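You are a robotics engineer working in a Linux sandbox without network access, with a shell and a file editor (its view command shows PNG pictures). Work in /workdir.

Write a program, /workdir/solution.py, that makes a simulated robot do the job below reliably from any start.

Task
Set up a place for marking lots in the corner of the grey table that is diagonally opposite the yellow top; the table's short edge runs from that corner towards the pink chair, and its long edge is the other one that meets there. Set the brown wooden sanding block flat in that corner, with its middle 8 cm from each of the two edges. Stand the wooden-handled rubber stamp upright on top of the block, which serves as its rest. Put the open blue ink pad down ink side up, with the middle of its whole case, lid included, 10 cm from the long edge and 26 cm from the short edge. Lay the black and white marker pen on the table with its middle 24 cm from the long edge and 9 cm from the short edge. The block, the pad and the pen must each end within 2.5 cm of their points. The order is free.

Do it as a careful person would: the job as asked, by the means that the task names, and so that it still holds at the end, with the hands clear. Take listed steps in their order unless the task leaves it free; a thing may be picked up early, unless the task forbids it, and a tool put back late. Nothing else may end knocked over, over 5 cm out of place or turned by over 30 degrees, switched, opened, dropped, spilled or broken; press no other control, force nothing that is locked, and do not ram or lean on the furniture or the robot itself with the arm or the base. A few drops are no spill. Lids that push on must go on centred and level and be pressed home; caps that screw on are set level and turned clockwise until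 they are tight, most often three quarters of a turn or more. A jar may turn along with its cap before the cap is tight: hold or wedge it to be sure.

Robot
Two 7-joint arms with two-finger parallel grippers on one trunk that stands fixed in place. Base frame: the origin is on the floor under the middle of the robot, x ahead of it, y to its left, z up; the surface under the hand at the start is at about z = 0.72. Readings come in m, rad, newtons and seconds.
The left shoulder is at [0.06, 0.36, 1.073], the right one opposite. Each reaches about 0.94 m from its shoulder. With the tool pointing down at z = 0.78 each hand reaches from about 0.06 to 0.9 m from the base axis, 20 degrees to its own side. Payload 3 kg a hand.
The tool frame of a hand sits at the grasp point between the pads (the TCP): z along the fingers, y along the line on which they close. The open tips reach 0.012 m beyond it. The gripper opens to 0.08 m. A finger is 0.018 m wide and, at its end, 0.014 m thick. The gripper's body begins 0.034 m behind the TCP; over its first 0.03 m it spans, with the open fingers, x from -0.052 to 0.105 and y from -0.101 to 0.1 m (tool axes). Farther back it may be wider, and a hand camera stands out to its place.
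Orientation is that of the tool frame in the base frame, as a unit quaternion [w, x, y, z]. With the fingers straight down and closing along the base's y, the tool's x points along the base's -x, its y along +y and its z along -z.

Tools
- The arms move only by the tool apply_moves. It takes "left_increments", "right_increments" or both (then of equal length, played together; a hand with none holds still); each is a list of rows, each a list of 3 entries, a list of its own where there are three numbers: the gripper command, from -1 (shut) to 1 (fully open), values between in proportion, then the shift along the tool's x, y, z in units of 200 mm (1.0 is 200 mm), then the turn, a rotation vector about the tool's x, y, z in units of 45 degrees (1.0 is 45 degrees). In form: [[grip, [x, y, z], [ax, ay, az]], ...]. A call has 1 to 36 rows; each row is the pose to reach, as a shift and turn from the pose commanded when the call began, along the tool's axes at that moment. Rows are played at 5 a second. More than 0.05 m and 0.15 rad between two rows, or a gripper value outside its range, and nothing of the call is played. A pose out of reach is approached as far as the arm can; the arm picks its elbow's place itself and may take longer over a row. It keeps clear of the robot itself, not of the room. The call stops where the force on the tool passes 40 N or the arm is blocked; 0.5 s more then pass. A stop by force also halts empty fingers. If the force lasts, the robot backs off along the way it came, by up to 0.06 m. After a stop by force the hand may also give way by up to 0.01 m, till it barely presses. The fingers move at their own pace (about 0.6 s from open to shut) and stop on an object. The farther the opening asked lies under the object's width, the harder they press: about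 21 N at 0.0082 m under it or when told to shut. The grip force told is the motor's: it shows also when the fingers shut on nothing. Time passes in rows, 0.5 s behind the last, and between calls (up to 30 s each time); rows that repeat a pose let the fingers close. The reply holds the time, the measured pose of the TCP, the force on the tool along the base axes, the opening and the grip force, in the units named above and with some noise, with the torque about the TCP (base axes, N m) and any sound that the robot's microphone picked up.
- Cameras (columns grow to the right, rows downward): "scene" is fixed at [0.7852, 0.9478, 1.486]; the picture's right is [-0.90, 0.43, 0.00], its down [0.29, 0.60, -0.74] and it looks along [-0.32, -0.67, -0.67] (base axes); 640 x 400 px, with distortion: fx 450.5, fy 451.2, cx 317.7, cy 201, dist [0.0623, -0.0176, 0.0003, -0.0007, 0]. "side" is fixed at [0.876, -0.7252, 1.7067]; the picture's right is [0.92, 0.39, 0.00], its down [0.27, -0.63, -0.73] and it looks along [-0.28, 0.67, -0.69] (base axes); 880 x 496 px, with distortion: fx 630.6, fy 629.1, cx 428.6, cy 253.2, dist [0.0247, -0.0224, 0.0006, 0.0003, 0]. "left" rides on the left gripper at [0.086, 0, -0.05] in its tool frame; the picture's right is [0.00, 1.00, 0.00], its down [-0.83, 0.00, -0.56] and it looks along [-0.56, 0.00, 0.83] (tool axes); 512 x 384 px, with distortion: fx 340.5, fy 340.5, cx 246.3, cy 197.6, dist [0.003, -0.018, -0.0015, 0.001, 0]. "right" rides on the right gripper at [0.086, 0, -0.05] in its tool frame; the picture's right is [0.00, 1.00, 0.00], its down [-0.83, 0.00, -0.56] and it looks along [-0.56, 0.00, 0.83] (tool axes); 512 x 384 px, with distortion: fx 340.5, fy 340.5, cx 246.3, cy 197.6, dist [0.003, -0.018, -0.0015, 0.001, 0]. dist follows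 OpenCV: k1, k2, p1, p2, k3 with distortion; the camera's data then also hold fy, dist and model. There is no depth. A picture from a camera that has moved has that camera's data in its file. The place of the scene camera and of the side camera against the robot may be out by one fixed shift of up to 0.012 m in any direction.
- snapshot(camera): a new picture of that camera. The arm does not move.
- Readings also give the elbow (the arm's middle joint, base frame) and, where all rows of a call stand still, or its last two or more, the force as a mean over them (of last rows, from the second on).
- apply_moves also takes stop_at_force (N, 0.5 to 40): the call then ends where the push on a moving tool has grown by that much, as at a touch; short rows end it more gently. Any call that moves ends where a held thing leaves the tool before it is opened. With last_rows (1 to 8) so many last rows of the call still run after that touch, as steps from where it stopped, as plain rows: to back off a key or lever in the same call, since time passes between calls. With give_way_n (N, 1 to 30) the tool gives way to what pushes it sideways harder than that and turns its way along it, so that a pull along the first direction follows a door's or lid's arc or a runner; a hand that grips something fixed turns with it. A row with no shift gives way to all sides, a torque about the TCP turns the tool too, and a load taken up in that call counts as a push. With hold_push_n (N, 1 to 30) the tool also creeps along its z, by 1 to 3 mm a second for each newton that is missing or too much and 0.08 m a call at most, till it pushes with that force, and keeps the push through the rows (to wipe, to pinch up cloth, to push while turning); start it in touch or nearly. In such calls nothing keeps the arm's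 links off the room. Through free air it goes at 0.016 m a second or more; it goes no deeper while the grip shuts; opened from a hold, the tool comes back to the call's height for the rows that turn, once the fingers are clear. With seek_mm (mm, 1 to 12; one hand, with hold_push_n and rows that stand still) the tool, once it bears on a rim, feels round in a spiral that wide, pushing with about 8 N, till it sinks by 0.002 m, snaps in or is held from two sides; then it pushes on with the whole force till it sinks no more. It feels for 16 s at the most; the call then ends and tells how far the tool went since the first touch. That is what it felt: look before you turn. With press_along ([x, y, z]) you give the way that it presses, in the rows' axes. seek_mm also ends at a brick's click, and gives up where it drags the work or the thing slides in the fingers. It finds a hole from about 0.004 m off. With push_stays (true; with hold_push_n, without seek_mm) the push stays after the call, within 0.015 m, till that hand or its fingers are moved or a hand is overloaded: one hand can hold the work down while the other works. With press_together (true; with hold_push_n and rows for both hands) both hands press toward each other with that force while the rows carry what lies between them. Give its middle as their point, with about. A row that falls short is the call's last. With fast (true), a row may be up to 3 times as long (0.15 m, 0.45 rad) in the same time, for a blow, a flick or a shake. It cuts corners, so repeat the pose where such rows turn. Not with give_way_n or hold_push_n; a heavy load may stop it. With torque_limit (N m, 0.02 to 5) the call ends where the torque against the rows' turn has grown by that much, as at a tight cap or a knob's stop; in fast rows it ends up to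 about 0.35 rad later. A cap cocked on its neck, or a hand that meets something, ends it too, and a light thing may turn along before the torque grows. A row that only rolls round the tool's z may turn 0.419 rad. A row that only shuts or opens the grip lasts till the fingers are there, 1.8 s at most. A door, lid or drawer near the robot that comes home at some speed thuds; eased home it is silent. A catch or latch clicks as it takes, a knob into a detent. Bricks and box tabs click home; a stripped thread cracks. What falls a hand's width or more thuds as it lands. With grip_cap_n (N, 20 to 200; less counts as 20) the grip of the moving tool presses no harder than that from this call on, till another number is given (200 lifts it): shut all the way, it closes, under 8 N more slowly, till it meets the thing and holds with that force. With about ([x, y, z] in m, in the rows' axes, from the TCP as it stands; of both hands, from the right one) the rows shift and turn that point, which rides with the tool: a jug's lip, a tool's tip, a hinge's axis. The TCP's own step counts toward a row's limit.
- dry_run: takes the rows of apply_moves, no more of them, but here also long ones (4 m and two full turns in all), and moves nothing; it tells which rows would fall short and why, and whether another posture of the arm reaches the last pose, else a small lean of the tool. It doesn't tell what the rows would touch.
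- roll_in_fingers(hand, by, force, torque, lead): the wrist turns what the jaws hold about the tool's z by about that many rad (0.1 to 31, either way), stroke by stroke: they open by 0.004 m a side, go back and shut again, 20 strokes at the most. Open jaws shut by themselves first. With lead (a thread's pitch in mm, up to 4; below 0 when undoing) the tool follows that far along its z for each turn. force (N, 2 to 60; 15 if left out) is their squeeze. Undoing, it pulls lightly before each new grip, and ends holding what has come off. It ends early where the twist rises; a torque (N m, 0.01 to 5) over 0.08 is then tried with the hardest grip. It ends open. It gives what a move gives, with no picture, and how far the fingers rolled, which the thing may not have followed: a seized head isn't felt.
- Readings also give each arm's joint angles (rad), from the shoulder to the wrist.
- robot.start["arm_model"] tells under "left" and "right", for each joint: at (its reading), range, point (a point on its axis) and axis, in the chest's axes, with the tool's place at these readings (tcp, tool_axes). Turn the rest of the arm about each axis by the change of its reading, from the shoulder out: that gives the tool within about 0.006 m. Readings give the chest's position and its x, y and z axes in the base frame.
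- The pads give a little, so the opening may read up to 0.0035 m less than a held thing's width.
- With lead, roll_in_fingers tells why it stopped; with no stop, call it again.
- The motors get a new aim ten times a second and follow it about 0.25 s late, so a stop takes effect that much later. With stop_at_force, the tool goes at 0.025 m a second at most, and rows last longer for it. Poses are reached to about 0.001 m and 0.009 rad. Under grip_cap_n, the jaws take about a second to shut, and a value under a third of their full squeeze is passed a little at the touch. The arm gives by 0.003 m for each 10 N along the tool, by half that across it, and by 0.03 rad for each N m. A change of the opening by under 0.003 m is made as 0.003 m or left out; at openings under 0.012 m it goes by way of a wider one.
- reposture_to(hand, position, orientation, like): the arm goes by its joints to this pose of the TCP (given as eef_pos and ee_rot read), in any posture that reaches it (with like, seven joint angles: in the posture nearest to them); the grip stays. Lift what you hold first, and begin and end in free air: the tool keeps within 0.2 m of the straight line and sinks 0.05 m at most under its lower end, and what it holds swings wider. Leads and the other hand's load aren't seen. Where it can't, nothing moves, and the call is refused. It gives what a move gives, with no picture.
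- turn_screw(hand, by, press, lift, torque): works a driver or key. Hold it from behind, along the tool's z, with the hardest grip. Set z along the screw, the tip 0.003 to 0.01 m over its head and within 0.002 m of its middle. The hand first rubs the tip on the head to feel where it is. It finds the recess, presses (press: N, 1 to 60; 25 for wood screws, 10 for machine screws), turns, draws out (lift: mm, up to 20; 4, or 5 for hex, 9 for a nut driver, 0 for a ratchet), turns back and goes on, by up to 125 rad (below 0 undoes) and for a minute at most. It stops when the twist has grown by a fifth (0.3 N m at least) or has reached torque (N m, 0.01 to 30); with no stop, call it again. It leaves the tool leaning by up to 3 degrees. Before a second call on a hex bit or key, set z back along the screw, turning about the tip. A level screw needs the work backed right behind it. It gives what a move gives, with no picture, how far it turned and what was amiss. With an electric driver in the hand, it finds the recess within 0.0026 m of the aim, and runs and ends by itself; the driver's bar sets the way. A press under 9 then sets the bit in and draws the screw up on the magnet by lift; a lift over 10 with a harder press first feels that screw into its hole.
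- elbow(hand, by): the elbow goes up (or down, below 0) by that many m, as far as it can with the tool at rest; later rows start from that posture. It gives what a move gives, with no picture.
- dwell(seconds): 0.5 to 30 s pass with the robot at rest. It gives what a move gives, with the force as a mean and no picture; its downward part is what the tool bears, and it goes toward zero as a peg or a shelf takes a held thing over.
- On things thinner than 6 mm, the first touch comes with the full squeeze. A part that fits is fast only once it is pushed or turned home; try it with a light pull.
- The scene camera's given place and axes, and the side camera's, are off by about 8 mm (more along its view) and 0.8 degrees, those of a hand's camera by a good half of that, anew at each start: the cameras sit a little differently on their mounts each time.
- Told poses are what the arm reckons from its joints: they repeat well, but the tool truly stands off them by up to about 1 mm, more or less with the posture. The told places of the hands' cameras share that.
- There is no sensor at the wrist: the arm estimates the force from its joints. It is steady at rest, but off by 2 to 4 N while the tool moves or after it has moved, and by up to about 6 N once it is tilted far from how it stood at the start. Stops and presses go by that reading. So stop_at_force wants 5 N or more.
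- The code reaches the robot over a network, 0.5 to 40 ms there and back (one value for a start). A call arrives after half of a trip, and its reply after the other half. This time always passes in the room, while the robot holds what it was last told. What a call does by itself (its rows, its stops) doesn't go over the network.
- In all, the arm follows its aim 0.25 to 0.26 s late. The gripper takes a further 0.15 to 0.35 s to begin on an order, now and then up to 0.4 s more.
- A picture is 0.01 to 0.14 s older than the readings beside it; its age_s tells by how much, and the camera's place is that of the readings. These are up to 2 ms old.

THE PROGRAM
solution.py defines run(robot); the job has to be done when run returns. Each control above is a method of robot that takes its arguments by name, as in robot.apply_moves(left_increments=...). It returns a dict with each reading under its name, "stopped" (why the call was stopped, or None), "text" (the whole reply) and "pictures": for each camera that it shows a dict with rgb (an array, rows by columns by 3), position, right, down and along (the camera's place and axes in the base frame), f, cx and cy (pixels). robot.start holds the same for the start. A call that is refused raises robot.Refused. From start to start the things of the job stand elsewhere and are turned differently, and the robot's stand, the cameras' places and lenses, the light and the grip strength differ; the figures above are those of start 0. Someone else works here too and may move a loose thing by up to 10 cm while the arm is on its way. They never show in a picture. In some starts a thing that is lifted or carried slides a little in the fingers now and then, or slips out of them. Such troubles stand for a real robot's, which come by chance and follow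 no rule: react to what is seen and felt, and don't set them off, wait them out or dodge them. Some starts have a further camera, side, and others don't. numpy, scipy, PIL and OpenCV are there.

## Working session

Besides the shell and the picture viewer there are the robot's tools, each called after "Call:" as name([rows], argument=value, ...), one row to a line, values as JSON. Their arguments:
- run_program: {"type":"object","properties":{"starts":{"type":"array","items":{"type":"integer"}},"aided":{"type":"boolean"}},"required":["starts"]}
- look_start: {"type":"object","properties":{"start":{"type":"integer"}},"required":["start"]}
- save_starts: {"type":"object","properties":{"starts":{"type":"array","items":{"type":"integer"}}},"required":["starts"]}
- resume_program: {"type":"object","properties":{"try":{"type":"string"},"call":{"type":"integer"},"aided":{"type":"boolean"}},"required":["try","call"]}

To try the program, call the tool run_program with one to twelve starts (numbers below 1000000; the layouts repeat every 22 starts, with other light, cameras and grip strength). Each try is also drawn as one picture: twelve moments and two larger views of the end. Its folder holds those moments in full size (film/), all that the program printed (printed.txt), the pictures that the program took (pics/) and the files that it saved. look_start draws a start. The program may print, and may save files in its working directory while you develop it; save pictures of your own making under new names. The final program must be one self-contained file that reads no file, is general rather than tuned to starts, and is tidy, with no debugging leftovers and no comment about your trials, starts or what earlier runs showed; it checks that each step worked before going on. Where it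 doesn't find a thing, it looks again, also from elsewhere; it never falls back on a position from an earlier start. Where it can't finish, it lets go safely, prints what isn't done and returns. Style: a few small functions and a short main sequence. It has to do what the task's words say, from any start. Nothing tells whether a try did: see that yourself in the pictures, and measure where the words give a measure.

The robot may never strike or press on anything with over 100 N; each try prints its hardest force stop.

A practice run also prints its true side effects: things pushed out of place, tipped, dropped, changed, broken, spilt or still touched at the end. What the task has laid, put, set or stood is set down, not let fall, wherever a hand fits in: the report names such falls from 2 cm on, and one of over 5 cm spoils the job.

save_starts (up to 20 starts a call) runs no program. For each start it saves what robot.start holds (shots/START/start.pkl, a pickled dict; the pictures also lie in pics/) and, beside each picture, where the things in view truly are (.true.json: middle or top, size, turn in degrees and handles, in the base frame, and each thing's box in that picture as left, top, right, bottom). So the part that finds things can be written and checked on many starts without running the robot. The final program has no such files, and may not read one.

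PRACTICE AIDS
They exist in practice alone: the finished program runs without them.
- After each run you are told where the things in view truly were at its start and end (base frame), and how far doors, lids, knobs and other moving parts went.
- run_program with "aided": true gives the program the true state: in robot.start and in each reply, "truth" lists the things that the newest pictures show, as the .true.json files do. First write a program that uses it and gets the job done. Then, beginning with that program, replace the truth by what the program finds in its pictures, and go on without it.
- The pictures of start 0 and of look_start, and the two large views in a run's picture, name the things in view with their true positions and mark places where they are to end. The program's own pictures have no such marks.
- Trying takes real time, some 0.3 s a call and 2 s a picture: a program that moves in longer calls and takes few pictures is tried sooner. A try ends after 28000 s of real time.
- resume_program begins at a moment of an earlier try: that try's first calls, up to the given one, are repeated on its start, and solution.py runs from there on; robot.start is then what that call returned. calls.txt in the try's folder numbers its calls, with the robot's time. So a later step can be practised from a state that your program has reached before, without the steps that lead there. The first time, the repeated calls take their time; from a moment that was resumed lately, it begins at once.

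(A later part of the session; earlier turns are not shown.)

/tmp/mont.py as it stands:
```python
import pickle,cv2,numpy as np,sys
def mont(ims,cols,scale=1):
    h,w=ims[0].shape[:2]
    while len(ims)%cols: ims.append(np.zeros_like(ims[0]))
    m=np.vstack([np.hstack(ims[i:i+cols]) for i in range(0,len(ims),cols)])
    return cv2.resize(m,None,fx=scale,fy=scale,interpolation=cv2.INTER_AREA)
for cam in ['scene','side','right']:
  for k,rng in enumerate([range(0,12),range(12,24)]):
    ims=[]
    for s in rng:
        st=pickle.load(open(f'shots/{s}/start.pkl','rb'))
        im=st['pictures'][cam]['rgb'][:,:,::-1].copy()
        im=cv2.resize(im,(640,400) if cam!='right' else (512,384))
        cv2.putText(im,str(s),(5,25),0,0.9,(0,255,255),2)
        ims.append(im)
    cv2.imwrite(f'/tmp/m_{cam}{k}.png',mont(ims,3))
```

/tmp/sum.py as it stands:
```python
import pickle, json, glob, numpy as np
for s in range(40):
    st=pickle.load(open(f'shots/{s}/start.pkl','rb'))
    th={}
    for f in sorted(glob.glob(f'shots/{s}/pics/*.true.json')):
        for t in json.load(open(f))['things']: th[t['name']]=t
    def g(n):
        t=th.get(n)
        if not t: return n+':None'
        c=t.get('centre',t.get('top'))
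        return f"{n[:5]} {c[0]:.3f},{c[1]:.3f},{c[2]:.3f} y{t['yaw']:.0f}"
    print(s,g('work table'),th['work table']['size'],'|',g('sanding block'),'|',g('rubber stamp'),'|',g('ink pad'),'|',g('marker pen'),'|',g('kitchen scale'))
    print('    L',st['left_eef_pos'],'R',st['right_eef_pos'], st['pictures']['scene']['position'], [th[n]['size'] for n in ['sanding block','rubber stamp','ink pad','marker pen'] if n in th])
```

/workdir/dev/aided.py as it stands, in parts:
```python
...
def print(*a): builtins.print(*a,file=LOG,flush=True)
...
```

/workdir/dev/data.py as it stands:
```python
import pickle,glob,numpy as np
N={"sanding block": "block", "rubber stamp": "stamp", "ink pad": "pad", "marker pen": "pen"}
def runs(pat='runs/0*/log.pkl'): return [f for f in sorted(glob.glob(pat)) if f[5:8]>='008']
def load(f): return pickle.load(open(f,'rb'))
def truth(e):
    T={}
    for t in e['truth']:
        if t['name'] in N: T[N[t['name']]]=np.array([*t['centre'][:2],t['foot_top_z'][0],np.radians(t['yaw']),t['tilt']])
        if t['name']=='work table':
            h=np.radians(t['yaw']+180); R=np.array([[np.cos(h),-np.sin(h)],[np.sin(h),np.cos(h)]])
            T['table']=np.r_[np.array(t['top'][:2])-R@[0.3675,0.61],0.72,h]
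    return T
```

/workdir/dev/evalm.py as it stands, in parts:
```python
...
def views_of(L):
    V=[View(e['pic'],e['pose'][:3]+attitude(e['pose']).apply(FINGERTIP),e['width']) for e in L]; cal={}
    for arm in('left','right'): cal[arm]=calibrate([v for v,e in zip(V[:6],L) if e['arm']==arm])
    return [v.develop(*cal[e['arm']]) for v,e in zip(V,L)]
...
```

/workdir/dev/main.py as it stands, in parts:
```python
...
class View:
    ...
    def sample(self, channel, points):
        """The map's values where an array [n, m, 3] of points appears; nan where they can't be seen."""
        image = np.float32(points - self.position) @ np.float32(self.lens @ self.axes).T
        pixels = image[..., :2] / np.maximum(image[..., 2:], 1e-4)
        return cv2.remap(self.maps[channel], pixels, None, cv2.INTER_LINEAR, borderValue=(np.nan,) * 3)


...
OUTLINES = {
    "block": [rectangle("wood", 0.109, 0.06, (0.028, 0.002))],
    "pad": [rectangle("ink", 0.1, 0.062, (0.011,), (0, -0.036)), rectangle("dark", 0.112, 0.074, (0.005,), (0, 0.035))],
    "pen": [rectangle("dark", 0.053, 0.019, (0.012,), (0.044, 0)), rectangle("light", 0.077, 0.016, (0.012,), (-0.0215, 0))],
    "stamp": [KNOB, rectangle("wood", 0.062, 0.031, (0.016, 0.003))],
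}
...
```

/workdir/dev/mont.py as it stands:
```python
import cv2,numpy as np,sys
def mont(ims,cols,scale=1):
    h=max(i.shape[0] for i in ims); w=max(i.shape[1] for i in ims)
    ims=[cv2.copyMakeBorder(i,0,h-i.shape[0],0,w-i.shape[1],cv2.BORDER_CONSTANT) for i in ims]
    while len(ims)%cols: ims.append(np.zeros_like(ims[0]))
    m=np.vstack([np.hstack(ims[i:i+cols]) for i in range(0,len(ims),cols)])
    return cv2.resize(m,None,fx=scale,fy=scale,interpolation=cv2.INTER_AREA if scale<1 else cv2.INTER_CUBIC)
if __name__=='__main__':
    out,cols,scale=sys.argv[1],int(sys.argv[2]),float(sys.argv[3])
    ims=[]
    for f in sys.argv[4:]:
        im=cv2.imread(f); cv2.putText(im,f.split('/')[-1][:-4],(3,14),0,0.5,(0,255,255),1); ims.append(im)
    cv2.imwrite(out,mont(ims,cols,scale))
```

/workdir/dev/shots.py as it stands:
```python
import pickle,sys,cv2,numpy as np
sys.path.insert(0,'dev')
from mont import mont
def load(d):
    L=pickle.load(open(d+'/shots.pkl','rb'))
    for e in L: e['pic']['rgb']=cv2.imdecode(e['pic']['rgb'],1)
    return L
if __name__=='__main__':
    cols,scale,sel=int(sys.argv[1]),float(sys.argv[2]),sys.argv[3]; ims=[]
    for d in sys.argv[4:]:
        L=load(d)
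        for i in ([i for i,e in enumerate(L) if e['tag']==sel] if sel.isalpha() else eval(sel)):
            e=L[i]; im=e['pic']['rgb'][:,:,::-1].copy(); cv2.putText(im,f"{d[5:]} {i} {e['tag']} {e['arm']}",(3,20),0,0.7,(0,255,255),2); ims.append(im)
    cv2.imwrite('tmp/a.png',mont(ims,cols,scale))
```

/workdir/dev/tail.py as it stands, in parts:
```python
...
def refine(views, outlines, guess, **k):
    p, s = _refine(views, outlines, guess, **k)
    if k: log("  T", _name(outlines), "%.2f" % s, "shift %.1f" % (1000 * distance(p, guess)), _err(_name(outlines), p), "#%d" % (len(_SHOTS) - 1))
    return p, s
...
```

Call:
run_program(starts=[15,16,17,21,19,5,6,20], aided=true)

```text
start 15: the program ran to its end; ended at 380 s after 234 calls; force stops 0; side effects: none; picture: runs/017_start15/film.png
truly, at the start (base frame, m): sanding block middle [0.831, 0.349, 0.735], turned 170.0 degrees; work table top [1.002, 0.115, 0.72], turned 135.0 degrees; ink pad middle [0.79, 0.188, 0.728], turned 135.0 degrees; marker pen middle [0.6, -0.127, 0.729], turned 135.0 degrees; rubber stamp middle [0.686, 0.001, 0.759], turned -68.0 degrees; lot card middle [0.707, -0.332, 0.72], turned -135.0 degrees; kitchen scale tare button middle [0.77, -0.021, 0.739], slid to -0.0 (shut 0.0, open 0.002); red cord lock plunger middle [0.807, -0.368, 0.73], slid to -0.0 (shut 0.0, open 0.003); cord lock middle [0.788, -0.392, 0.73], turned -119.0 degrees; cord lock middle [0.814, -0.365, 0.73], turned -157.0 degrees; white cord lock plunger middle [0.785, -0.399, 0.73], slid to -0.0 (shut 0.0, open 0.003); red cord lock plunger middle [0.843, -0.361, 0.73], slid to -0.0 (shut 0.0, open 0.003); cord lock middle [0.786, -0.429, 0.73], turned -65.0 degrees; white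 cord lock plunger middle [0.829, -0.387, 0.73], slid to -0.0 (shut 0.0, open 0.003); cord lock middle [0.812, -0.407, 0.73], turned -83.0 degrees; cord lock middle [0.85, -0.361, 0.73], turned 176.0 degrees
truly, at the end (base frame, m): sanding block middle [0.434, -0.059, 0.735], turned 135.0 degrees; work table top [1.002, 0.115, 0.72], turned 135.0 degrees; ink pad middle [0.571, 0.059, 0.728], turned 135.0 degrees; marker pen middle [0.549, -0.157, 0.729], turned 135.0 degrees; rubber stamp middle [0.435, -0.059, 0.789], turned -47.0 degrees; cord lock middle [0.786, -0.429, 0.73], turned -65.0 degrees; cord lock middle [0.808, -0.459, 0.73], turned -36.0 degrees; white cord lock plunger middle [0.785, -0.399, 0.73], slid to -0.0 (shut 0.0, open 0.003); cord lock middle [0.788, -0.392, 0.73], turned -119.0 degrees; cord lock middle [0.823, -0.436, 0.73], turned -25.0 degrees; cord lock middle [0.844, -0.467, 0.73], turned -2.0 degrees; green cord lock plunger middle [0.813, -0.414, 0.73], slid to -0.0 (shut 0.0, open 0.003); cord lock middle [0.812, -0.407, 0.73], turned -83.0 degrees; lot card middle [0.707, -0.332, 0.72], turned -135.0 degrees; green cord lock plunger middle [0.835, -0.42, 0.73], slid to -0.0 (shut 0.0, open 0.003)
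truly, parts that move: kitchen scale tare button slides from 0 (shut) to 2 (open) mm: -0 at the start, -0 to -0 on the way, -0 at the end; red cord lock plunger slides from 0 (shut) to 3 (open) mm: -0 at the start, -0 to -0 on the way, -0 at the end; white cord lock plunger slides from 0 (shut) to 3 (open) mm: -0 at the start, -0 to -0 on the way, -0 at the end; green cord lock plunger slides from 0 (shut) to 3 (open) mm: -0 at the start, -0 to -0 on the way, -0 at the end
Done: all four things are in their places.

start 16: the program ran to its end; ended at 359 s after 226 calls; force stops 0; side effects: none; picture: runs/017_start16/film.png
truly, at the start (base frame, m): sanding block middle [0.923, 0.397, 0.735], turned 170.0 degrees; work table top [0.932, 0.115, 0.72], turned 135.0 degrees; ink pad middle [0.575, 0.189, 0.728], turned 135.0 degrees; marker pen middle [0.445, -0.031, 0.729], turned 135.0 degrees; rubber stamp middle [0.712, -0.224, 0.759], turned 137.0 degrees; kitchen scale tare button middle [0.699, -0.021, 0.739], slid to -0.0 (shut 0.0, open 0.002); lot card middle [0.636, -0.332, 0.72], turned -135.0 degrees; kitchen scale middle [0.799, -0.042, 0.729], turned -135.0 degrees; red cord lock plunger middle [0.736, -0.368, 0.73], slid to -0.0 (shut 0.0, open 0.003); cord lock middle [0.743, -0.365, 0.73], turned -157.0 degrees; cord lock middle [0.718, -0.392, 0.73], turned -119.0 degrees; white cord lock plunger middle [0.714, -0.399, 0.73], slid to -0.0 (shut 0.0, open 0.003); red cord lock plunger middle [0.772, -0.361, 0.73], slid to -0.0 (shut 0.0, open 0.003); cord lock middle [0.78, -0.361, 0.73], turned 176.0 degrees; white cord lock plunger middle [0.758, -0.387, 0.73], slid to -0.0 (shut 0.0, open 0.003); cord lock middle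 [0.741, -0.407, 0.73], turned -83.0 degrees
truly, at the end (base frame, m): sanding block middle [0.354, -0.058, 0.735], turned -135.0 degrees; work table top [0.932, 0.115, 0.72], turned 135.0 degrees; ink pad middle [0.496, 0.056, 0.728], turned 135.0 degrees; marker pen middle [0.445, -0.031, 0.729], turned 135.0 degrees; rubber stamp middle [0.361, -0.059, 0.789], turned 41.0 degrees; cord lock middle [0.737, -0.459, 0.73], turned -36.0 degrees; green cord lock plunger middle [0.719, -0.436, 0.73], slid to -0.0 (shut 0.0, open 0.003); cord lock middle [0.715, -0.429, 0.73], turned -65.0 degrees; cord lock middle [0.773, -0.467, 0.73], turned -2.0 degrees; cord lock middle [0.753, -0.436, 0.73], turned -25.0 degrees; white cord lock plunger middle [0.714, -0.399, 0.73], slid to -0.0 (shut 0.0, open 0.003); green cord lock plunger middle [0.742, -0.414, 0.73], slid to -0.0 (shut 0.0, open 0.003); cord lock middle [0.718, -0.392, 0.73], turned -119.0 degrees; cord lock middle [0.741, -0.407, 0.73], turned -83.0 degrees; green cord lock plunger middle [0.765, -0.42, 0.73], slid to -0.0 (shut 0.0, open 0.003); sample dish middle [0.767, -0.414, 0.739], turned 135.0 degrees
truly, parts that move: kitchen scale tare button slides from 0 (shut) to 2 (open) mm: -0 at the start, -0 to -0 on the way, -0 at the end; red cord lock plunger slides from 0 (shut) to 3 (open) mm: -0 at the start, -0 to -0 on the way, -0 at the end; white cord lock plunger slides from 0 (shut) to 3 (open) mm: -0 at the start, -0 to -0 on the way, -0 at the end; green cord lock plunger slides from 0 (shut) to 3 (open) mm: -0 at the start, -0 to -0 on the way, -0 at the end
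Not done: the pen was not found.

start 17: the program ran to its end; ended at 296 s after 178 calls; force stops 0; side effects: none; picture: runs/017_start17/film.png
truly, at the start (base frame, m): sanding block middle [0.87, 0.371, 0.735], turned 170.0 degrees; work table top [1.002, 0.115, 0.72], turned 135.0 degrees; ink pad middle [0.678, 0.153, 0.728], turned 135.0 degrees; marker pen middle [0.724, -0.171, 0.729], turned 135.0 degrees; rubber stamp middle [0.626, -0.244, 0.759], turned -121.0 degrees; lot card middle [0.707, -0.332, 0.72], turned -135.0 degrees; kitchen scale tare button middle [0.77, -0.021, 0.739], slid to -0.0 (shut 0.0, open 0.002); red cord lock plunger middle [0.807, -0.368, 0.73], slid to -0.0 (shut 0.0, open 0.003); cord lock middle [0.788, -0.392, 0.73], turned -119.0 degrees; cord lock middle [0.814, -0.365, 0.73], turned -157.0 degrees; white cord lock plunger middle [0.785, -0.399, 0.73], slid to -0.0 (shut 0.0, open 0.003); kitchen scale middle [0.87, -0.042, 0.729], turned -135.0 degrees; red cord lock plunger middle [0.843, -0.361, 0.73], slid to -0.0 (shut 0.0, open 0.003); cord lock middle [0.786, -0.429, 0.73], turned -65.0 degrees; white cord lock plunger middle [0.829, -0.387, 0.73], slid to -0.0 (shut 0.0, open 0.003); cord lock middle [0.812, -0.407, 0.73], turned -83.0 degrees
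truly, at the end (base frame, m): sanding block middle [0.431, -0.056, 0.735], turned 135.0 degrees; work table top [1.002, 0.115, 0.72], turned 135.0 degrees; ink pad middle [0.571, 0.058, 0.728], turned 135.0 degrees; marker pen middle [0.55, -0.158, 0.729], turned 135.0 degrees; rubber stamp middle [0.432, -0.057, 0.789], turned -45.0 degrees; cord lock middle [0.786, -0.429, 0.73], turned -65.0 degrees; cord lock middle [0.808, -0.459, 0.73], turned -36.0 degrees; white cord lock plunger middle [0.785, -0.399, 0.73], slid to -0.0 (shut 0.0, open 0.003); cord lock middle [0.788, -0.392, 0.73], turned -119.0 degrees; cord lock middle [0.823, -0.436, 0.73], turned -25.0 degrees; cord lock middle [0.844, -0.467, 0.73], turned -2.0 degrees; green cord lock plunger middle [0.813, -0.414, 0.73], slid to -0.0 (shut 0.0, open 0.003); cord lock middle [0.812, -0.407, 0.73], turned -83.0 degrees; lot card middle [0.707, -0.332, 0.72], turned -135.0 degrees; green cord lock plunger middle [0.835, -0.42, 0.73], slid to -0.0 (shut 0.0, open 0.003)
truly, parts that move: kitchen scale tare button slides from 0 (shut) to 2 (open) mm: -0 at the start, -0 to -0 on the way, -0 at the end; red cord lock plunger slides from 0 (shut) to 3 (open) mm: -0 at the start, -0 to -0 on the way, -0 at the end; white cord lock plunger slides from 0 (shut) to 3 (open) mm: -0 at the start, -0 to -0 on the way, -0 at the end; green cord lock plunger slides from 0 (shut) to 3 (open) mm: -0 at the start, -0 to -0 on the way, -0 at the end
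Done: all four things are in their places.

start 21: the program ran to its end; ended at 280 s after 172 calls; force stops 0; side effects: none; picture: runs/017_start21/film.png
truly, at the start (base frame, m): sanding block middle [0.851, 0.332, 0.735], turned 170.0 degrees; work table top [0.967, 0.15, 0.72], turned 135.0 degrees; ink pad middle [0.704, 0.201, 0.728], turned 135.0 degrees; marker pen middle [0.476, -0.153, 0.729], turned 135.0 degrees; rubber stamp middle [0.654, -0.026, 0.759], turned -26.0 degrees; kitchen scale tare button middle [0.735, 0.015, 0.739], slid to -0.0 (shut 0.0, open 0.002); lot card middle [0.672, -0.297, 0.72], turned -135.0 degrees; kitchen scale middle [0.834, -0.007, 0.729], turned -135.0 degrees; red cord lock plunger middle [0.772, -0.333, 0.73], slid to -0.0 (shut 0.0, open 0.003); cord lock middle [0.778, -0.33, 0.73], turned -157.0 degrees; cord lock middle [0.753, -0.357, 0.73], turned -119.0 degrees; white cord lock plunger middle [0.75, -0.363, 0.73], slid to -0.0 (shut 0.0, open 0.003); red cord lock plunger middle [0.808, -0.325, 0.73], slid to -0.0 (shut 0.0, open 0.003); cord lock middle [0.815, -0.326, 0.73], turned 176.0 degrees; white cord lock plunger middle [0.794, -0.352, 0.73], slid to -0.0 (shut 0.0, open 0.003); cord lock middle [0.801, -0.351, 0.73], turned -176.0 degrees
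truly, at the end (base frame, m): sanding block middle [0.394, -0.021, 0.735], turned 135.0 degrees; work table top [0.967, 0.15, 0.72], turned 135.0 degrees; ink pad middle [0.537, 0.091, 0.728], turned 135.0 degrees; marker pen middle [0.513, -0.124, 0.729], turned 135.0 degrees; rubber stamp middle [0.395, -0.023, 0.789], turned -49.0 degrees; cord lock middle [0.773, -0.423, 0.73], turned -36.0 degrees; green cord lock plunger middle [0.754, -0.4, 0.73], slid to -0.0 (shut 0.0, open 0.003); cord lock middle [0.751, -0.394, 0.73], turned -65.0 degrees; cord lock middle [0.809, -0.432, 0.73], turned -2.0 degrees; cord lock middle [0.788, -0.401, 0.73], turned -25.0 degrees; white cord lock plunger middle [0.75, -0.363, 0.73], slid to -0.0 (shut 0.0, open 0.003); green cord lock plunger middle [0.777, -0.379, 0.73], slid to -0.0 (shut 0.0, open 0.003); cord lock middle [0.753, -0.357, 0.73], turned -119.0 degrees; cord lock middle [0.776, -0.371, 0.73], turned -83.0 degrees; green cord lock plunger middle [0.8, -0.385, 0.73], slid to -0.0 (shut 0.0, open 0.003); sample dish middle [0.803, -0.378, 0.739], turned 135.0 degrees
truly, parts that move: kitchen scale tare button slides from 0 (shut) to 2 (open) mm: -0 at the start, -0 to -0 on the way, -0 at the end; red cord lock plunger slides from 0 (shut) to 3 (open) mm: -0 at the start, -0 to -0 on the way, -0 at the end; white cord lock plunger slides from 0 (shut) to 3 (open) mm: -0 at the start, -0 to -0 on the way, -0 at the end; green cord lock plunger slides from 0 (shut) to 3 (open) mm: -0 at the start, -0 to -0 on the way, -0 at the end
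Done: all four things are in their places.

start 19: the program ran to its end; ended at 374 s after 231 calls; force stops 0; side effects: none; picture: runs/017_start19/film.png
truly, at the start (base frame, m): sanding block middle [0.367, 0.425, 0.735], turned -145.0 degrees; work table top [0.578, 0.24, 0.72], turned -180.0 degrees; ink pad middle [0.26, -0.031, 0.728], turned -180.0 degrees; marker pen middle [0.535, -0.189, 0.729], turned -180.0 degrees; rubber stamp middle [0.619, -0.299, 0.759], turned 86.0 degrees; lot card middle [0.685, -0.285, 0.72], turned -90.0 degrees; white cord lock plunger middle [0.787, -0.277, 0.73], slid to -0.0 (shut 0.0, open 0.003); cord lock middle [0.785, -0.27, 0.73], turned -74.0 degrees; red cord lock plunger middle [0.781, -0.24, 0.73], slid to -0.0 (shut 0.0, open 0.003); cord lock middle [0.809, -0.298, 0.73], turned -20.0 degrees; cord lock middle [0.784, -0.233, 0.73], turned -112.0 degrees; cord lock middle [0.812, -0.264, 0.73], turned -38.0 degrees; green cord lock plunger middle [0.817, -0.268, 0.73], slid to -0.0 (shut 0.0, open 0.003); white cord lock plunger middle [0.81, -0.238, 0.73], slid to -0.0 (shut 0.0, open 0.003); cord lock middle [0.815, -0.232, 0.73], turned -131.0 degrees; red cord lock plunger middle [0.801, -0.209, 0.73], slid to -0.0 (shut 0.0, open 0.003)
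truly, at the end (base frame, m): sanding block middle [0.29, -0.29, 0.735], turned 180.0 degrees; work table top [0.578, 0.24, 0.72], turned -180.0 degrees; ink pad middle [0.312, -0.11, 0.728], turned -180.0 degrees; marker pen middle [0.448, -0.278, 0.729], turned 179.0 degrees; rubber stamp middle [0.291, -0.293, 0.789], turned -180.0 degrees; storage box middle [0.693, 0.495, 0.788], turned -174.0 degrees
truly, parts that move: white cord lock plunger slides from 0 (shut) to 3 (open) mm: -0 at the start, -0 to -0 on the way, -0 at the end; red cord lock plunger slides from 0 (shut) to 3 (open) mm: -0 at the start, -0 to -0 on the way, -0 at the end; green cord lock plunger slides from 0 (shut) to 3 (open) mm: -0 at the start, -0 to -0 on the way, -0 at the end; kitchen scale tare button slides from 0 (shut) to 2 (open) mm: -0 at the start, -0 to -0 on the way, -0 at the end
Done: all four things are in their places.

start 5: the program ran to its end; ended at 274 s after 170 calls; force stops 0; side effects: none; picture: runs/017_start5/film.png
truly, at the start (base frame, m): sanding block middle [0.95, 0.361, 0.735], turned 170.0 degrees; work table top [0.967, 0.08, 0.72], turned 135.0 degrees; ink pad middle [0.55, 0.112, 0.728], turned 135.0 degrees; marker pen middle [0.664, -0.193, 0.729], turned 135.0 degrees; rubber stamp middle [0.598, -0.34, 0.759], turned -108.0 degrees; kitchen scale tare button middle [0.735, -0.056, 0.739], slid to -0.0 (shut 0.0, open 0.002); lot card middle [0.672, -0.368, 0.72], turned -135.0 degrees; kitchen scale middle [0.834, -0.078, 0.729], turned -135.0 degrees; red cord lock plunger middle [0.772, -0.404, 0.73], slid to -0.0 (shut 0.0, open 0.003); cord lock middle [0.778, -0.401, 0.73], turned -157.0 degrees;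 cord lock middle [0.753, -0.428, 0.73], turned -119.0 degrees; white cord lock plunger middle [0.75, -0.434, 0.73], slid to -0.0 (shut 0.0, open 0.003)
truly, at the end (base frame, m): sanding block middle [0.387, -0.091, 0.735], turned 135.0 degrees; work table top [0.967, 0.08, 0.72], turned 135.0 degrees; ink pad middle [0.53, 0.022, 0.728], turned 135.0 degrees; marker pen middle [0.508, -0.195, 0.729], turned 135.0 degrees; rubber stamp middle [0.385, -0.091, 0.789], turned -49.0 degrees; green cord lock plunger middle [0.754, -0.471, 0.73], slid to -0.0 (shut 0.0, open 0.003); cord lock middle [0.751, -0.464, 0.73], turned -65.0 degrees; cord lock middle [0.773, -0.494, 0.73], turned -36.0 degrees; white cord lock plunger middle [0.75, -0.434, 0.73], slid to -0.0 (shut 0.0, open 0.003); cord lock middle [0.753, -0.428, 0.73], turned -119.0 degrees; cord lock middle [0.788, -0.472, 0.73], turned -25.0 degrees; green cord lock plunger middle [0.777, -0.449, 0.73], slid to -0.0 (shut 0.0, open 0.003); cord lock middle [0.809, -0.503, 0.73], turned -2.0 degrees; cord lock middle [0.776, -0.442, 0.73], turned -83.0 degrees; lot card middle [0.672, -0.368, 0.72], turned -135.0 degrees; green cord lock plunger middle [0.8, -0.456, 0.73], slid to -0.0 (shut 0.0, open 0.003)
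truly, parts that move: kitchen scale tare button slides from 0 (shut) to 2 (open) mm: -0 at the start, -0 to -0 on the way, -0 at the end; red cord lock plunger slides from 0 (shut) to 3 (open) mm: -0 at the start, -0 to -0 on the way, -0 at the end; white cord lock plunger slides from 0 (shut) to 3 (open) mm: -0 at the start, -0 to -0 on the way, -0 at the end; green cord lock plunger slides from 0 (shut) to 3 (open) mm: -0 at the start, -0 to -0 on the way, -0 at the end
Done: all four things are in their places.

start 6: the program ran to its end; ended at 277 s after 171 calls; force stops 2, the hardest at 40 N; side effects: none; picture: runs/017_start6/film.png
truly, at the start (base frame, m): sanding block middle [0.749, 0.271, 0.735], turned 170.0 degrees; work table top [0.896, 0.08, 0.72], turned 135.0 degrees; ink pad middle [0.653, 0.09, 0.728], turned 135.0 degrees; marker pen middle [0.672, -0.247, 0.729], turned 135.0 degrees; rubber stamp middle [0.488, -0.318, 0.759], turned 124.0 degrees; lot card middle [0.601, -0.368, 0.72], turned -135.0 degrees; red cord lock plunger middle [0.701, -0.404, 0.73], slid to -0.0 (shut 0.0, open 0.003); cord lock middle [0.708, -0.401, 0.73], turned -157.0 degrees; cord lock middle [0.682, -0.428, 0.73], turned -119.0 degrees; white cord lock plunger middle [0.679, -0.434, 0.73], slid to -0.0 (shut 0.0, open 0.003); red cord lock plunger middle [0.737, -0.396, 0.73], slid to -0.0 (shut 0.0, open 0.003); cord lock middle [0.744, -0.396, 0.73], turned 176.0 degrees; white cord lock plunger middle [0.723, -0.423, 0.73], slid to -0.0 (shut 0.0, open 0.003); cord lock middle [0.73, -0.422, 0.73], turned -176.0 degrees; cord lock middle [0.706, -0.442, 0.73], turned -83.0 degrees; green cord lock plunger middle [0.707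, -0.449, 0.73], slid to -0.0 (shut 0.0, open 0.003)
truly, at the end (base frame, m): sanding block middle [0.323, -0.089, 0.735], turned 135.0 degrees; work table top [0.896, 0.08, 0.72], turned 135.0 degrees; ink pad middle [0.464, 0.025, 0.728], turned 135.0 degrees; marker pen middle [0.442, -0.193, 0.729], turned 135.0 degrees; rubber stamp middle [0.326, -0.089, 0.789], turned 132.0 degrees; cord lock middle [0.702, -0.494, 0.73], turned -36.0 degrees; green cord lock plunger middle [0.683, -0.471, 0.73], slid to -0.0 (shut 0.0, open 0.003); white cord lock plunger middle [0.708, -0.498, 0.73], slid to -0.0 (shut 0.0, open 0.003); cord lock middle [0.68, -0.464, 0.73], turned -65.0 degrees; cord lock middle [0.738, -0.503, 0.73], turned -2.0 degrees; cord lock middle [0.717, -0.472, 0.73], turned -25.0 degrees; white cord lock plunger middle [0.679, -0.434, 0.73], slid to -0.0 (shut 0.0, open 0.003); green cord lock plunger middle [0.707, -0.449, 0.73], slid to -0.0 (shut 0.0, open 0.003); cord lock middle [0.682, -0.428, 0.73], turned -119.0 degrees; cord lock middle [0.706, -0.442, 0.73], turned -83.0 degrees; green cord lock plunger middle [0.729, -0.456, 0.73], slid to -0.0 (shut 0.0, open 0.003)
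truly, parts that move: red cord lock plunger slides from 0 (shut) to 3 (open) mm: -0 at the start, -0 to -0 on the way, -0 at the end; white cord lock plunger slides from 0 (shut) to 3 (open) mm: -0 at the start, -0 to -0 on the way, -0 at the end; green cord lock plunger slides from 0 (shut) to 3 (open) mm: -0 at the start, -0 to -0 on the way, -0 at the end; kitchen scale tare button slides from 0 (shut) to 2 (open) mm: -0 at the start, -0 to -0 on the way, -0 at the end
Done: all four things are in their places.

start 20: the program ran to its end; ended at 357 s after 218 calls; force stops 0; side effects: none; picture: runs/017_start20/film.png
truly, at the start (base frame, m): sanding block middle [0.926, 0.344, 0.735], turned 170.0 degrees; work table top [0.932, 0.115, 0.72], turned 135.0 degrees; ink pad middle [0.824, 0.182, 0.728], turned 135.0 degrees; marker pen middle [0.629, 0.107, 0.729], turned 135.0 degrees; rubber stamp middle [0.632, -0.216, 0.759], turned 73.0 degrees; lot card middle [0.636, -0.332, 0.72], turned -135.0 degrees; kitchen scale tare button middle [0.699, -0.021, 0.739], slid to -0.0 (shut 0.0, open 0.002); red cord lock plunger middle [0.736, -0.368, 0.73], slid to -0.0 (shut 0.0, open 0.003); cord lock middle [0.743, -0.365, 0.73], turned -157.0 degrees; cord lock middle [0.718, -0.392, 0.73], turned -119.0 degrees; white cord lock plunger middle [0.714, -0.399, 0.73], slid to -0.0 (shut 0.0, open 0.003); red cord lock plunger middle [0.773, -0.361, 0.73], slid to -0.0 (shut 0.0, open 0.003); cord lock middle [0.78, -0.361, 0.73], turned 176.0 degrees; white cord lock plunger middle [0.758, -0.387, 0.73], slid to -0.0 (shut 0.0, open 0.003); cord lock middle [0.741, -0.407, 0.73], turned -83.0 degrees; kitchen scale middle [0.799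, -0.042, 0.729], turned -135.0 degrees
truly, at the end (base frame, m): sanding block middle [0.356, -0.06, 0.735], turned -135.0 degrees; work table top [0.932, 0.115, 0.72], turned 135.0 degrees; ink pad middle [0.498, 0.055, 0.728], turned 135.0 degrees; marker pen middle [0.524, -0.048, 0.735], turned 135.0 degrees; rubber stamp middle [0.359, -0.061, 0.789], turned 51.0 degrees; cord lock middle [0.737, -0.459, 0.73], turned -36.0 degrees; white cord lock plunger middle [0.743, -0.463, 0.73], slid to -0.0 (shut 0.0, open 0.003); green cord lock plunger middle [0.719, -0.436, 0.73], slid to -0.0 (shut 0.0, open 0.003); cord lock middle [0.715, -0.429, 0.73], turned -65.0 degrees; cord lock middle [0.773, -0.467, 0.73], turned -2.0 degrees; cord lock middle [0.753, -0.436, 0.73], turned -25.0 degrees; white cord lock plunger middle [0.714, -0.399, 0.73], slid to -0.0 (shut 0.0, open 0.003); green cord lock plunger middle [0.742, -0.414, 0.73], slid to -0.0 (shut 0.0, open 0.003); cord lock middle [0.718, -0.392, 0.73], turned -119.0 degrees; cord lock middle [0.741, -0.407, 0.73], turned -83.0 degrees; green cord lock plunger middle [0.765, -0.42, 0.73], slid to -0.0 (shut 0.0, open 0.003)
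truly, parts that move: kitchen scale tare button slides from 0 (shut) to 2 (open) mm: -0 at the start, -0 to -0 on the way, -0 at the end; red cord lock plunger slides from 0 (shut) to 3 (open) mm: -0 at the start, -0 to -0 on the way, -0 at the end; white cord lock plunger slides from 0 (shut) to 3 (open) mm: -0 at the start, -0 to -0 on the way, -0 at the end; green cord lock plunger slides from 0 (shut) to 3 (open) mm: -0 at the start, -0 to -0 on the way, -0 at the end
Not done: the pen was not found.
```

```bash
cd /workdir; python dev/sum.py 017; grep -B3 -A3 "stopped" runs/017_start6/log.txt; grep -n "pen\|take" runs/017_start16/log.txt | head -12; grep -A7 "take pad\|take pen" runs/017_start20/log.txt; grep "S pen" runs/017_start20/log.txt
```

```text
017_start5 [2.4,2.4,2.4] block(l t-20) ^25 pad(l) pen(r) stamp(r) ^46 | [] {block: 3, pad: 2, pen: 5, stamp: 2}
017_start6 [5.5,5.5,5.5] block(l) ^40 pad(l) !!stopped left [ 0.488  0.049  0.736 -0.786 -0.002] 0.0752  pen(r) stamp(r) ^46 !!stopped right [ 0.323 -0.089  0.794  0.263 -0.004] 0.0241 | [] {block: 1, pad: 1, pen: 2, stamp: 2}
017_start15 [4.7,4.7,4.7] block(l) ^40 !!slip !!t 0.0 !! EMPTY 51.0 block(l) ^40 !!slip !!t 0.0 !! EMPTY 99.7 block(l) ^40 pad(l) pen(r) stamp(l) ^46 | [] {block: 8, pad: 6, pen: 4, stamp: 2}
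017_start16 + [1.5,0.8,1.3] block(l t-20) ^42 + pad(l) + stamp(r) ^46 + | [pen] {block: 5, pad: 4, stamp: 10}
017_start17 [5.0,5.0,5.0] block(l t-12) ^40 pad(l) stamp(r) ^46 pen(r) | [] {block: 3, pad: 1, pen: 3, stamp: 2}
017_start19 [1.8,1.2,1.3] block(l) ^40 !!refused left [0.565, 0.6, 1.04] it found no way there; no pad(l) !!take failed pad(l) !!slip !!t 0.0 !! EMPTY 167.1 pad(l) pen(r) stamp(r t15) ^46 | [] {block: 5, pad: 2, pen: 3, stamp: 5}
017_start20 [3.4,2.6,3.5] block(l t-20) ^41 pad(l t-12) ^41 pen(l) ^40 !!slip !!t 0.0 !! EMPTY 190.1 + stamp(r) ^46 + | [pen] {block: 1, pad: 2, stamp: 2}
017_start21 [3.5,3.5,3.5] block(l t-12) ^40 pad(l) pen(r) stamp(r) ^46 | [] {block: 1, pad: 2, pen: 2, stamp: 2}
('S', 'block') 49 score [0.63 0.79 0.92] min@ 017_start16 max@ 017_start19 err [2.2 7.4] 017_start15
('S', 'knob') 11 score [0.57 0.66 0.7 ] min@ 017_start5 max@ 017_start15 err [1.5 4.1] 017_start21
('S', 'knob bare') 8 score [0.16 0.2  0.22] min@ 017_start5 max@ 017_start21 err [301.8 441.7] 017_start16
('S', 'pad') 49 score [0.42 0.54 0.67] min@ 017_start15 max@ 017_start6 err [2.8 5.3] 017_start16
('S', 'pen') 43 score [0.51 0.89 0.96] min@ 017_start16 max@ 017_start19 err [2.8 5.8] 017_start5
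('S', 'pen absent') 6 score [0.4  0.42 0.47] min@ 017_start16 max@ 017_start20 err [224.6 925.4] 017_start16
('S', 'stamp') 38 score [0.52 0.56 0.66] min@ 017_start19 max@ 017_start15 err [3.1 6. ] 017_start5
('S', 'stamp absent') 11 score [0.1  0.17 0.21] min@ 017_start15 max@ 017_start19 err [ 881.7 1015.6] 017_start16
('T', 'block') 30 score [0.48 0.87 1.  ] min@ 017_start15 max@ 017_start6 err [1.6 7.9] 017_start15
('T', 'pad') 29 score [0.68 0.8  0.88] min@ 017_start20 max@ 017_start15 err [1.2 4.5] 017_start19
('T', 'pad absent') 1 score [0.13 0.13 0.13] min@ 017_start19 max@ 017_start19 err [55.2 55.2] 017_start19
('T', 'pen') 21 score [0.83 0.93 0.98] min@ 017_start5 max@ 017_start20 err [2.3 3.7] 017_start21
('T', 'stamp') 24 score [0.56 0.7  0.78] min@ 017_start17 max@ 017_start5 err [1.6 3.4] 017_start16
  shut 0.0752 OK 119.5
  carry to [ 0.489  0.049  0.737 -0.785  0.   ] n 11 lift 0.016
  shut 0.0752 OK 124.3
  !! stopped left [ 0.488  0.049  0.736 -0.786 -0.002] 0.0752 stopped in row 2 (left hand): the force on the tool passed its limit at 40 N (the readings are from after the stop); the 126.8
  lower left 0.0055 [-0.  0. -1.]
survey 133.1 #20
  S block 0.72 [ 0.323 -0.09   0.72   5.499] err 1.0 n=6
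--
  shut 0.0252 OK 220.9
  carry to [ 0.323 -0.089  0.796  0.263  0.   ] n 29 lift 0.046
  shut 0.0241 OK 229.5
  !! stopped right [ 0.323 -0.089  0.794  0.263 -0.004] 0.0241 stopped in row 6 (right hand): the force on the tool passed its limit at 40 N (the readings are from after the stop); th 231.1
  lower left 0.0044 [-3. -1. -2.]
survey 239.0 #38
  S block 0.70 [ 0.323 -0.089  0.72   5.499] err 0.4 n=6
4:  S pen 0.59 [ 0.442 -0.035  0.72   2.389] err 5.0 n=6
8:  S pen 0.55 [ 0.447 -0.033  0.72   2.347] err 2.5 n=14
11:  undone ['block', 'pad', 'pen', 'stamp'] {}
12:take block left [0.03  0.    0.019] tilt -20.0 [ 0.89  0.4   0.97 -0.16 -0.35] 59.8
23:  S pen 0.54 [ 0.443 -0.035  0.72   2.395] err 4.7 n=6
27:  S pen 0.51 [ 0.446 -0.032  0.72   2.333] err 1.6 n=14
29:  undone ['pad', 'pen', 'stamp'] {'block': 5}
32:take pad left [ 0.    -0.035  0.017] tilt 0.0 [ 0.6   0.22  0.97 -0.77  0.  ] 166.8
43:  S pen 0.52 [ 0.442 -0.035  0.72   2.387] err 5.0 n=6
47:  S pen 0.40 [1.318 0.249 0.72  6.225] err 916.6 n=14
49:  undone ['pen', 'stamp'] {'block': 4, 'pad': 4}
50:take stamp right [0.    0.    0.046] tilt 0.0 [ 0.71 -0.23  0.97  0.73 -0.  ] 243.4
take pad left [ 0.    -0.035  0.019] tilt -12.0 [ 0.85  0.21  0.97 -0.76 -0.21] 116.6
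  T pad 0.69 shift 4.5 [0.826 0.18  0.72  2.351] err 2.6 #17
  T pad 0.81 shift 0.7 [0.825 0.18  0.72  2.367] err 1.9 #18
  T pad 0.68 shift 0.9 [0.825 0.181 0.72  2.355] err 1.0 #19
  shut 0.0753 OK 129.9
  carry to [ 0.522  0.08   0.739 -0.781 -0.209] n 22 lift 0.041
  shut 0.0753 OK 137.4
  lower left 0.0057 [-1. -0.  2.]
--
take pen left [0.005 0.    0.014] tilt 0.0 [ 0.62  0.11  0.97 -0.78  0.  ] 171.9
  T pen 0.92 shift 0.3 [0.628 0.105 0.72  2.361] err 2.6 #26
  T pen 0.96 shift 0.4 [0.628 0.105 0.72  2.365] err 2.3 #27
  T pen 0.98 shift 0.7 [0.629 0.105 0.72  2.373] err 1.7 #28
  shut 0.0162 OK 185.3
  carry to [ 0.474 -0.161  0.734 -0.781  0.   ] n 16 lift 0.040
  !! stopped left [ 0.505 -0.076  0.773 -0.778  0.002] 0.0 stopped in row 12 (left hand): the held thing left the tool; the commanded pose is now the measured one 189.2
  shut 0.0 !! EMPTY 190.1
  S pen 0.81 [0.627 0.106 0.72  2.373] err 2.3 n=6
  S pen 0.82 [0.627 0.106 0.72  2.367] err 2.2 n=6
  S pen 0.83 [0.628 0.104 0.72  2.365] err 2.9 n=6
  S pen 0.47 [ 0.654 -0.279  0.72   2.463] err 264.7 TILT 19 n=6
  S pen 0.42 [ 0.708 -0.061  0.72   5.208] err 184.2 TILT 19 n=14
  S pen 0.42 [ 0.708 -0.06   0.72   5.196] err 184.4 TILT 19 n=6
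  S pen 0.42 [ 0.708 -0.06   0.72   5.204] err 183.9 TILT 19 n=14
```

```bash
cd /workdir; cat > dev/crops.py <<'E'
from evalm import *
import shots
# crops.py name channel run:first_index ...
n,ch=sys.argv[1:3]; ims=[]
for a in sys.argv[3:]:
    d,i=a.split(':'); i=int(i); L=shots.load('runs/'+d); L=L[:6]+L[i:i+6]; V=views_of(L); T={}
    for e in L[6:]: T.update(truth(e))
    t=T[n][:4]
    for v,e in list(zip(V,L))[6:]:
        g=np.mgrid[-.1:.1:280j,-.1:.1:280j]; P=t[:3]+np.dstack([g[0],g[1],g[0]*0+.012])
        v.maps['rgb']=np.float32(cv2.undistort(e['pic']['rgb'],v.lens,np.array(e['pic']['dist']))[:,:,::-1])
        m=v.sample(ch,P)
        if np.isfinite(m[140,140]):
            ims.append(np.uint8(np.nan_to_num(v.sample('rgb',P))))
            print(d,[round(refine([v],[o],t,0.0,3)[1],2) for o in OUTLINES[n]],e['arm'])
cv2.imwrite('tmp/a.png',mont(ims,5))
E
python dev/crops.py pen light 017_start16:0 017_start20:29 017_start20:0 017_start17:0; grep -n "12[4-7]\.[0-9]" runs/017_start6/calls.txt | cut -c1-250 | head; grep -A1 -B2 refused runs/017_start19/log.txt
```

```text
017_start16 [np.float64(0.3), np.float64(0.56)] left
017_start16 [np.float64(0.97), np.float64(0.99)] left
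017_start16 [np.float64(0.3), np.float64(0.99)] right
017_start16 [np.float64(0.92), np.float64(0.99)] right
017_start20 [np.float64(0.84), np.float64(0.87)] left
017_start20 [np.float64(0.77), np.float64(0.99)] left
017_start20 [np.float64(0.82), np.float64(0.98)] right
017_start20 [np.float64(0.68), np.float64(1.0)] right
017_start20 [np.float64(0.97), np.float64(1.0)] left
017_start20 [np.float64(0.14), np.float64(0.86)] right
017_start20 [np.float64(0.87), np.float64(0.92)] right
017_start17 [np.float64(0.92), np.float64(1.0)] right
017_start17 [np.float64(0.91), np.float64(0.98)] right
74:74 124.3 s apply_moves
75:75 125.9 s apply_moves
76:76 126.8 s apply_moves
77:77 127.9 s apply_moves
  shut 0.0619 OK 56.5
  lower left 0.0062 [2. 0. 1.]
  !! refused left [0.565, 0.6, 1.04] it found no way there; nothing moved
survey 63.4 #9
```

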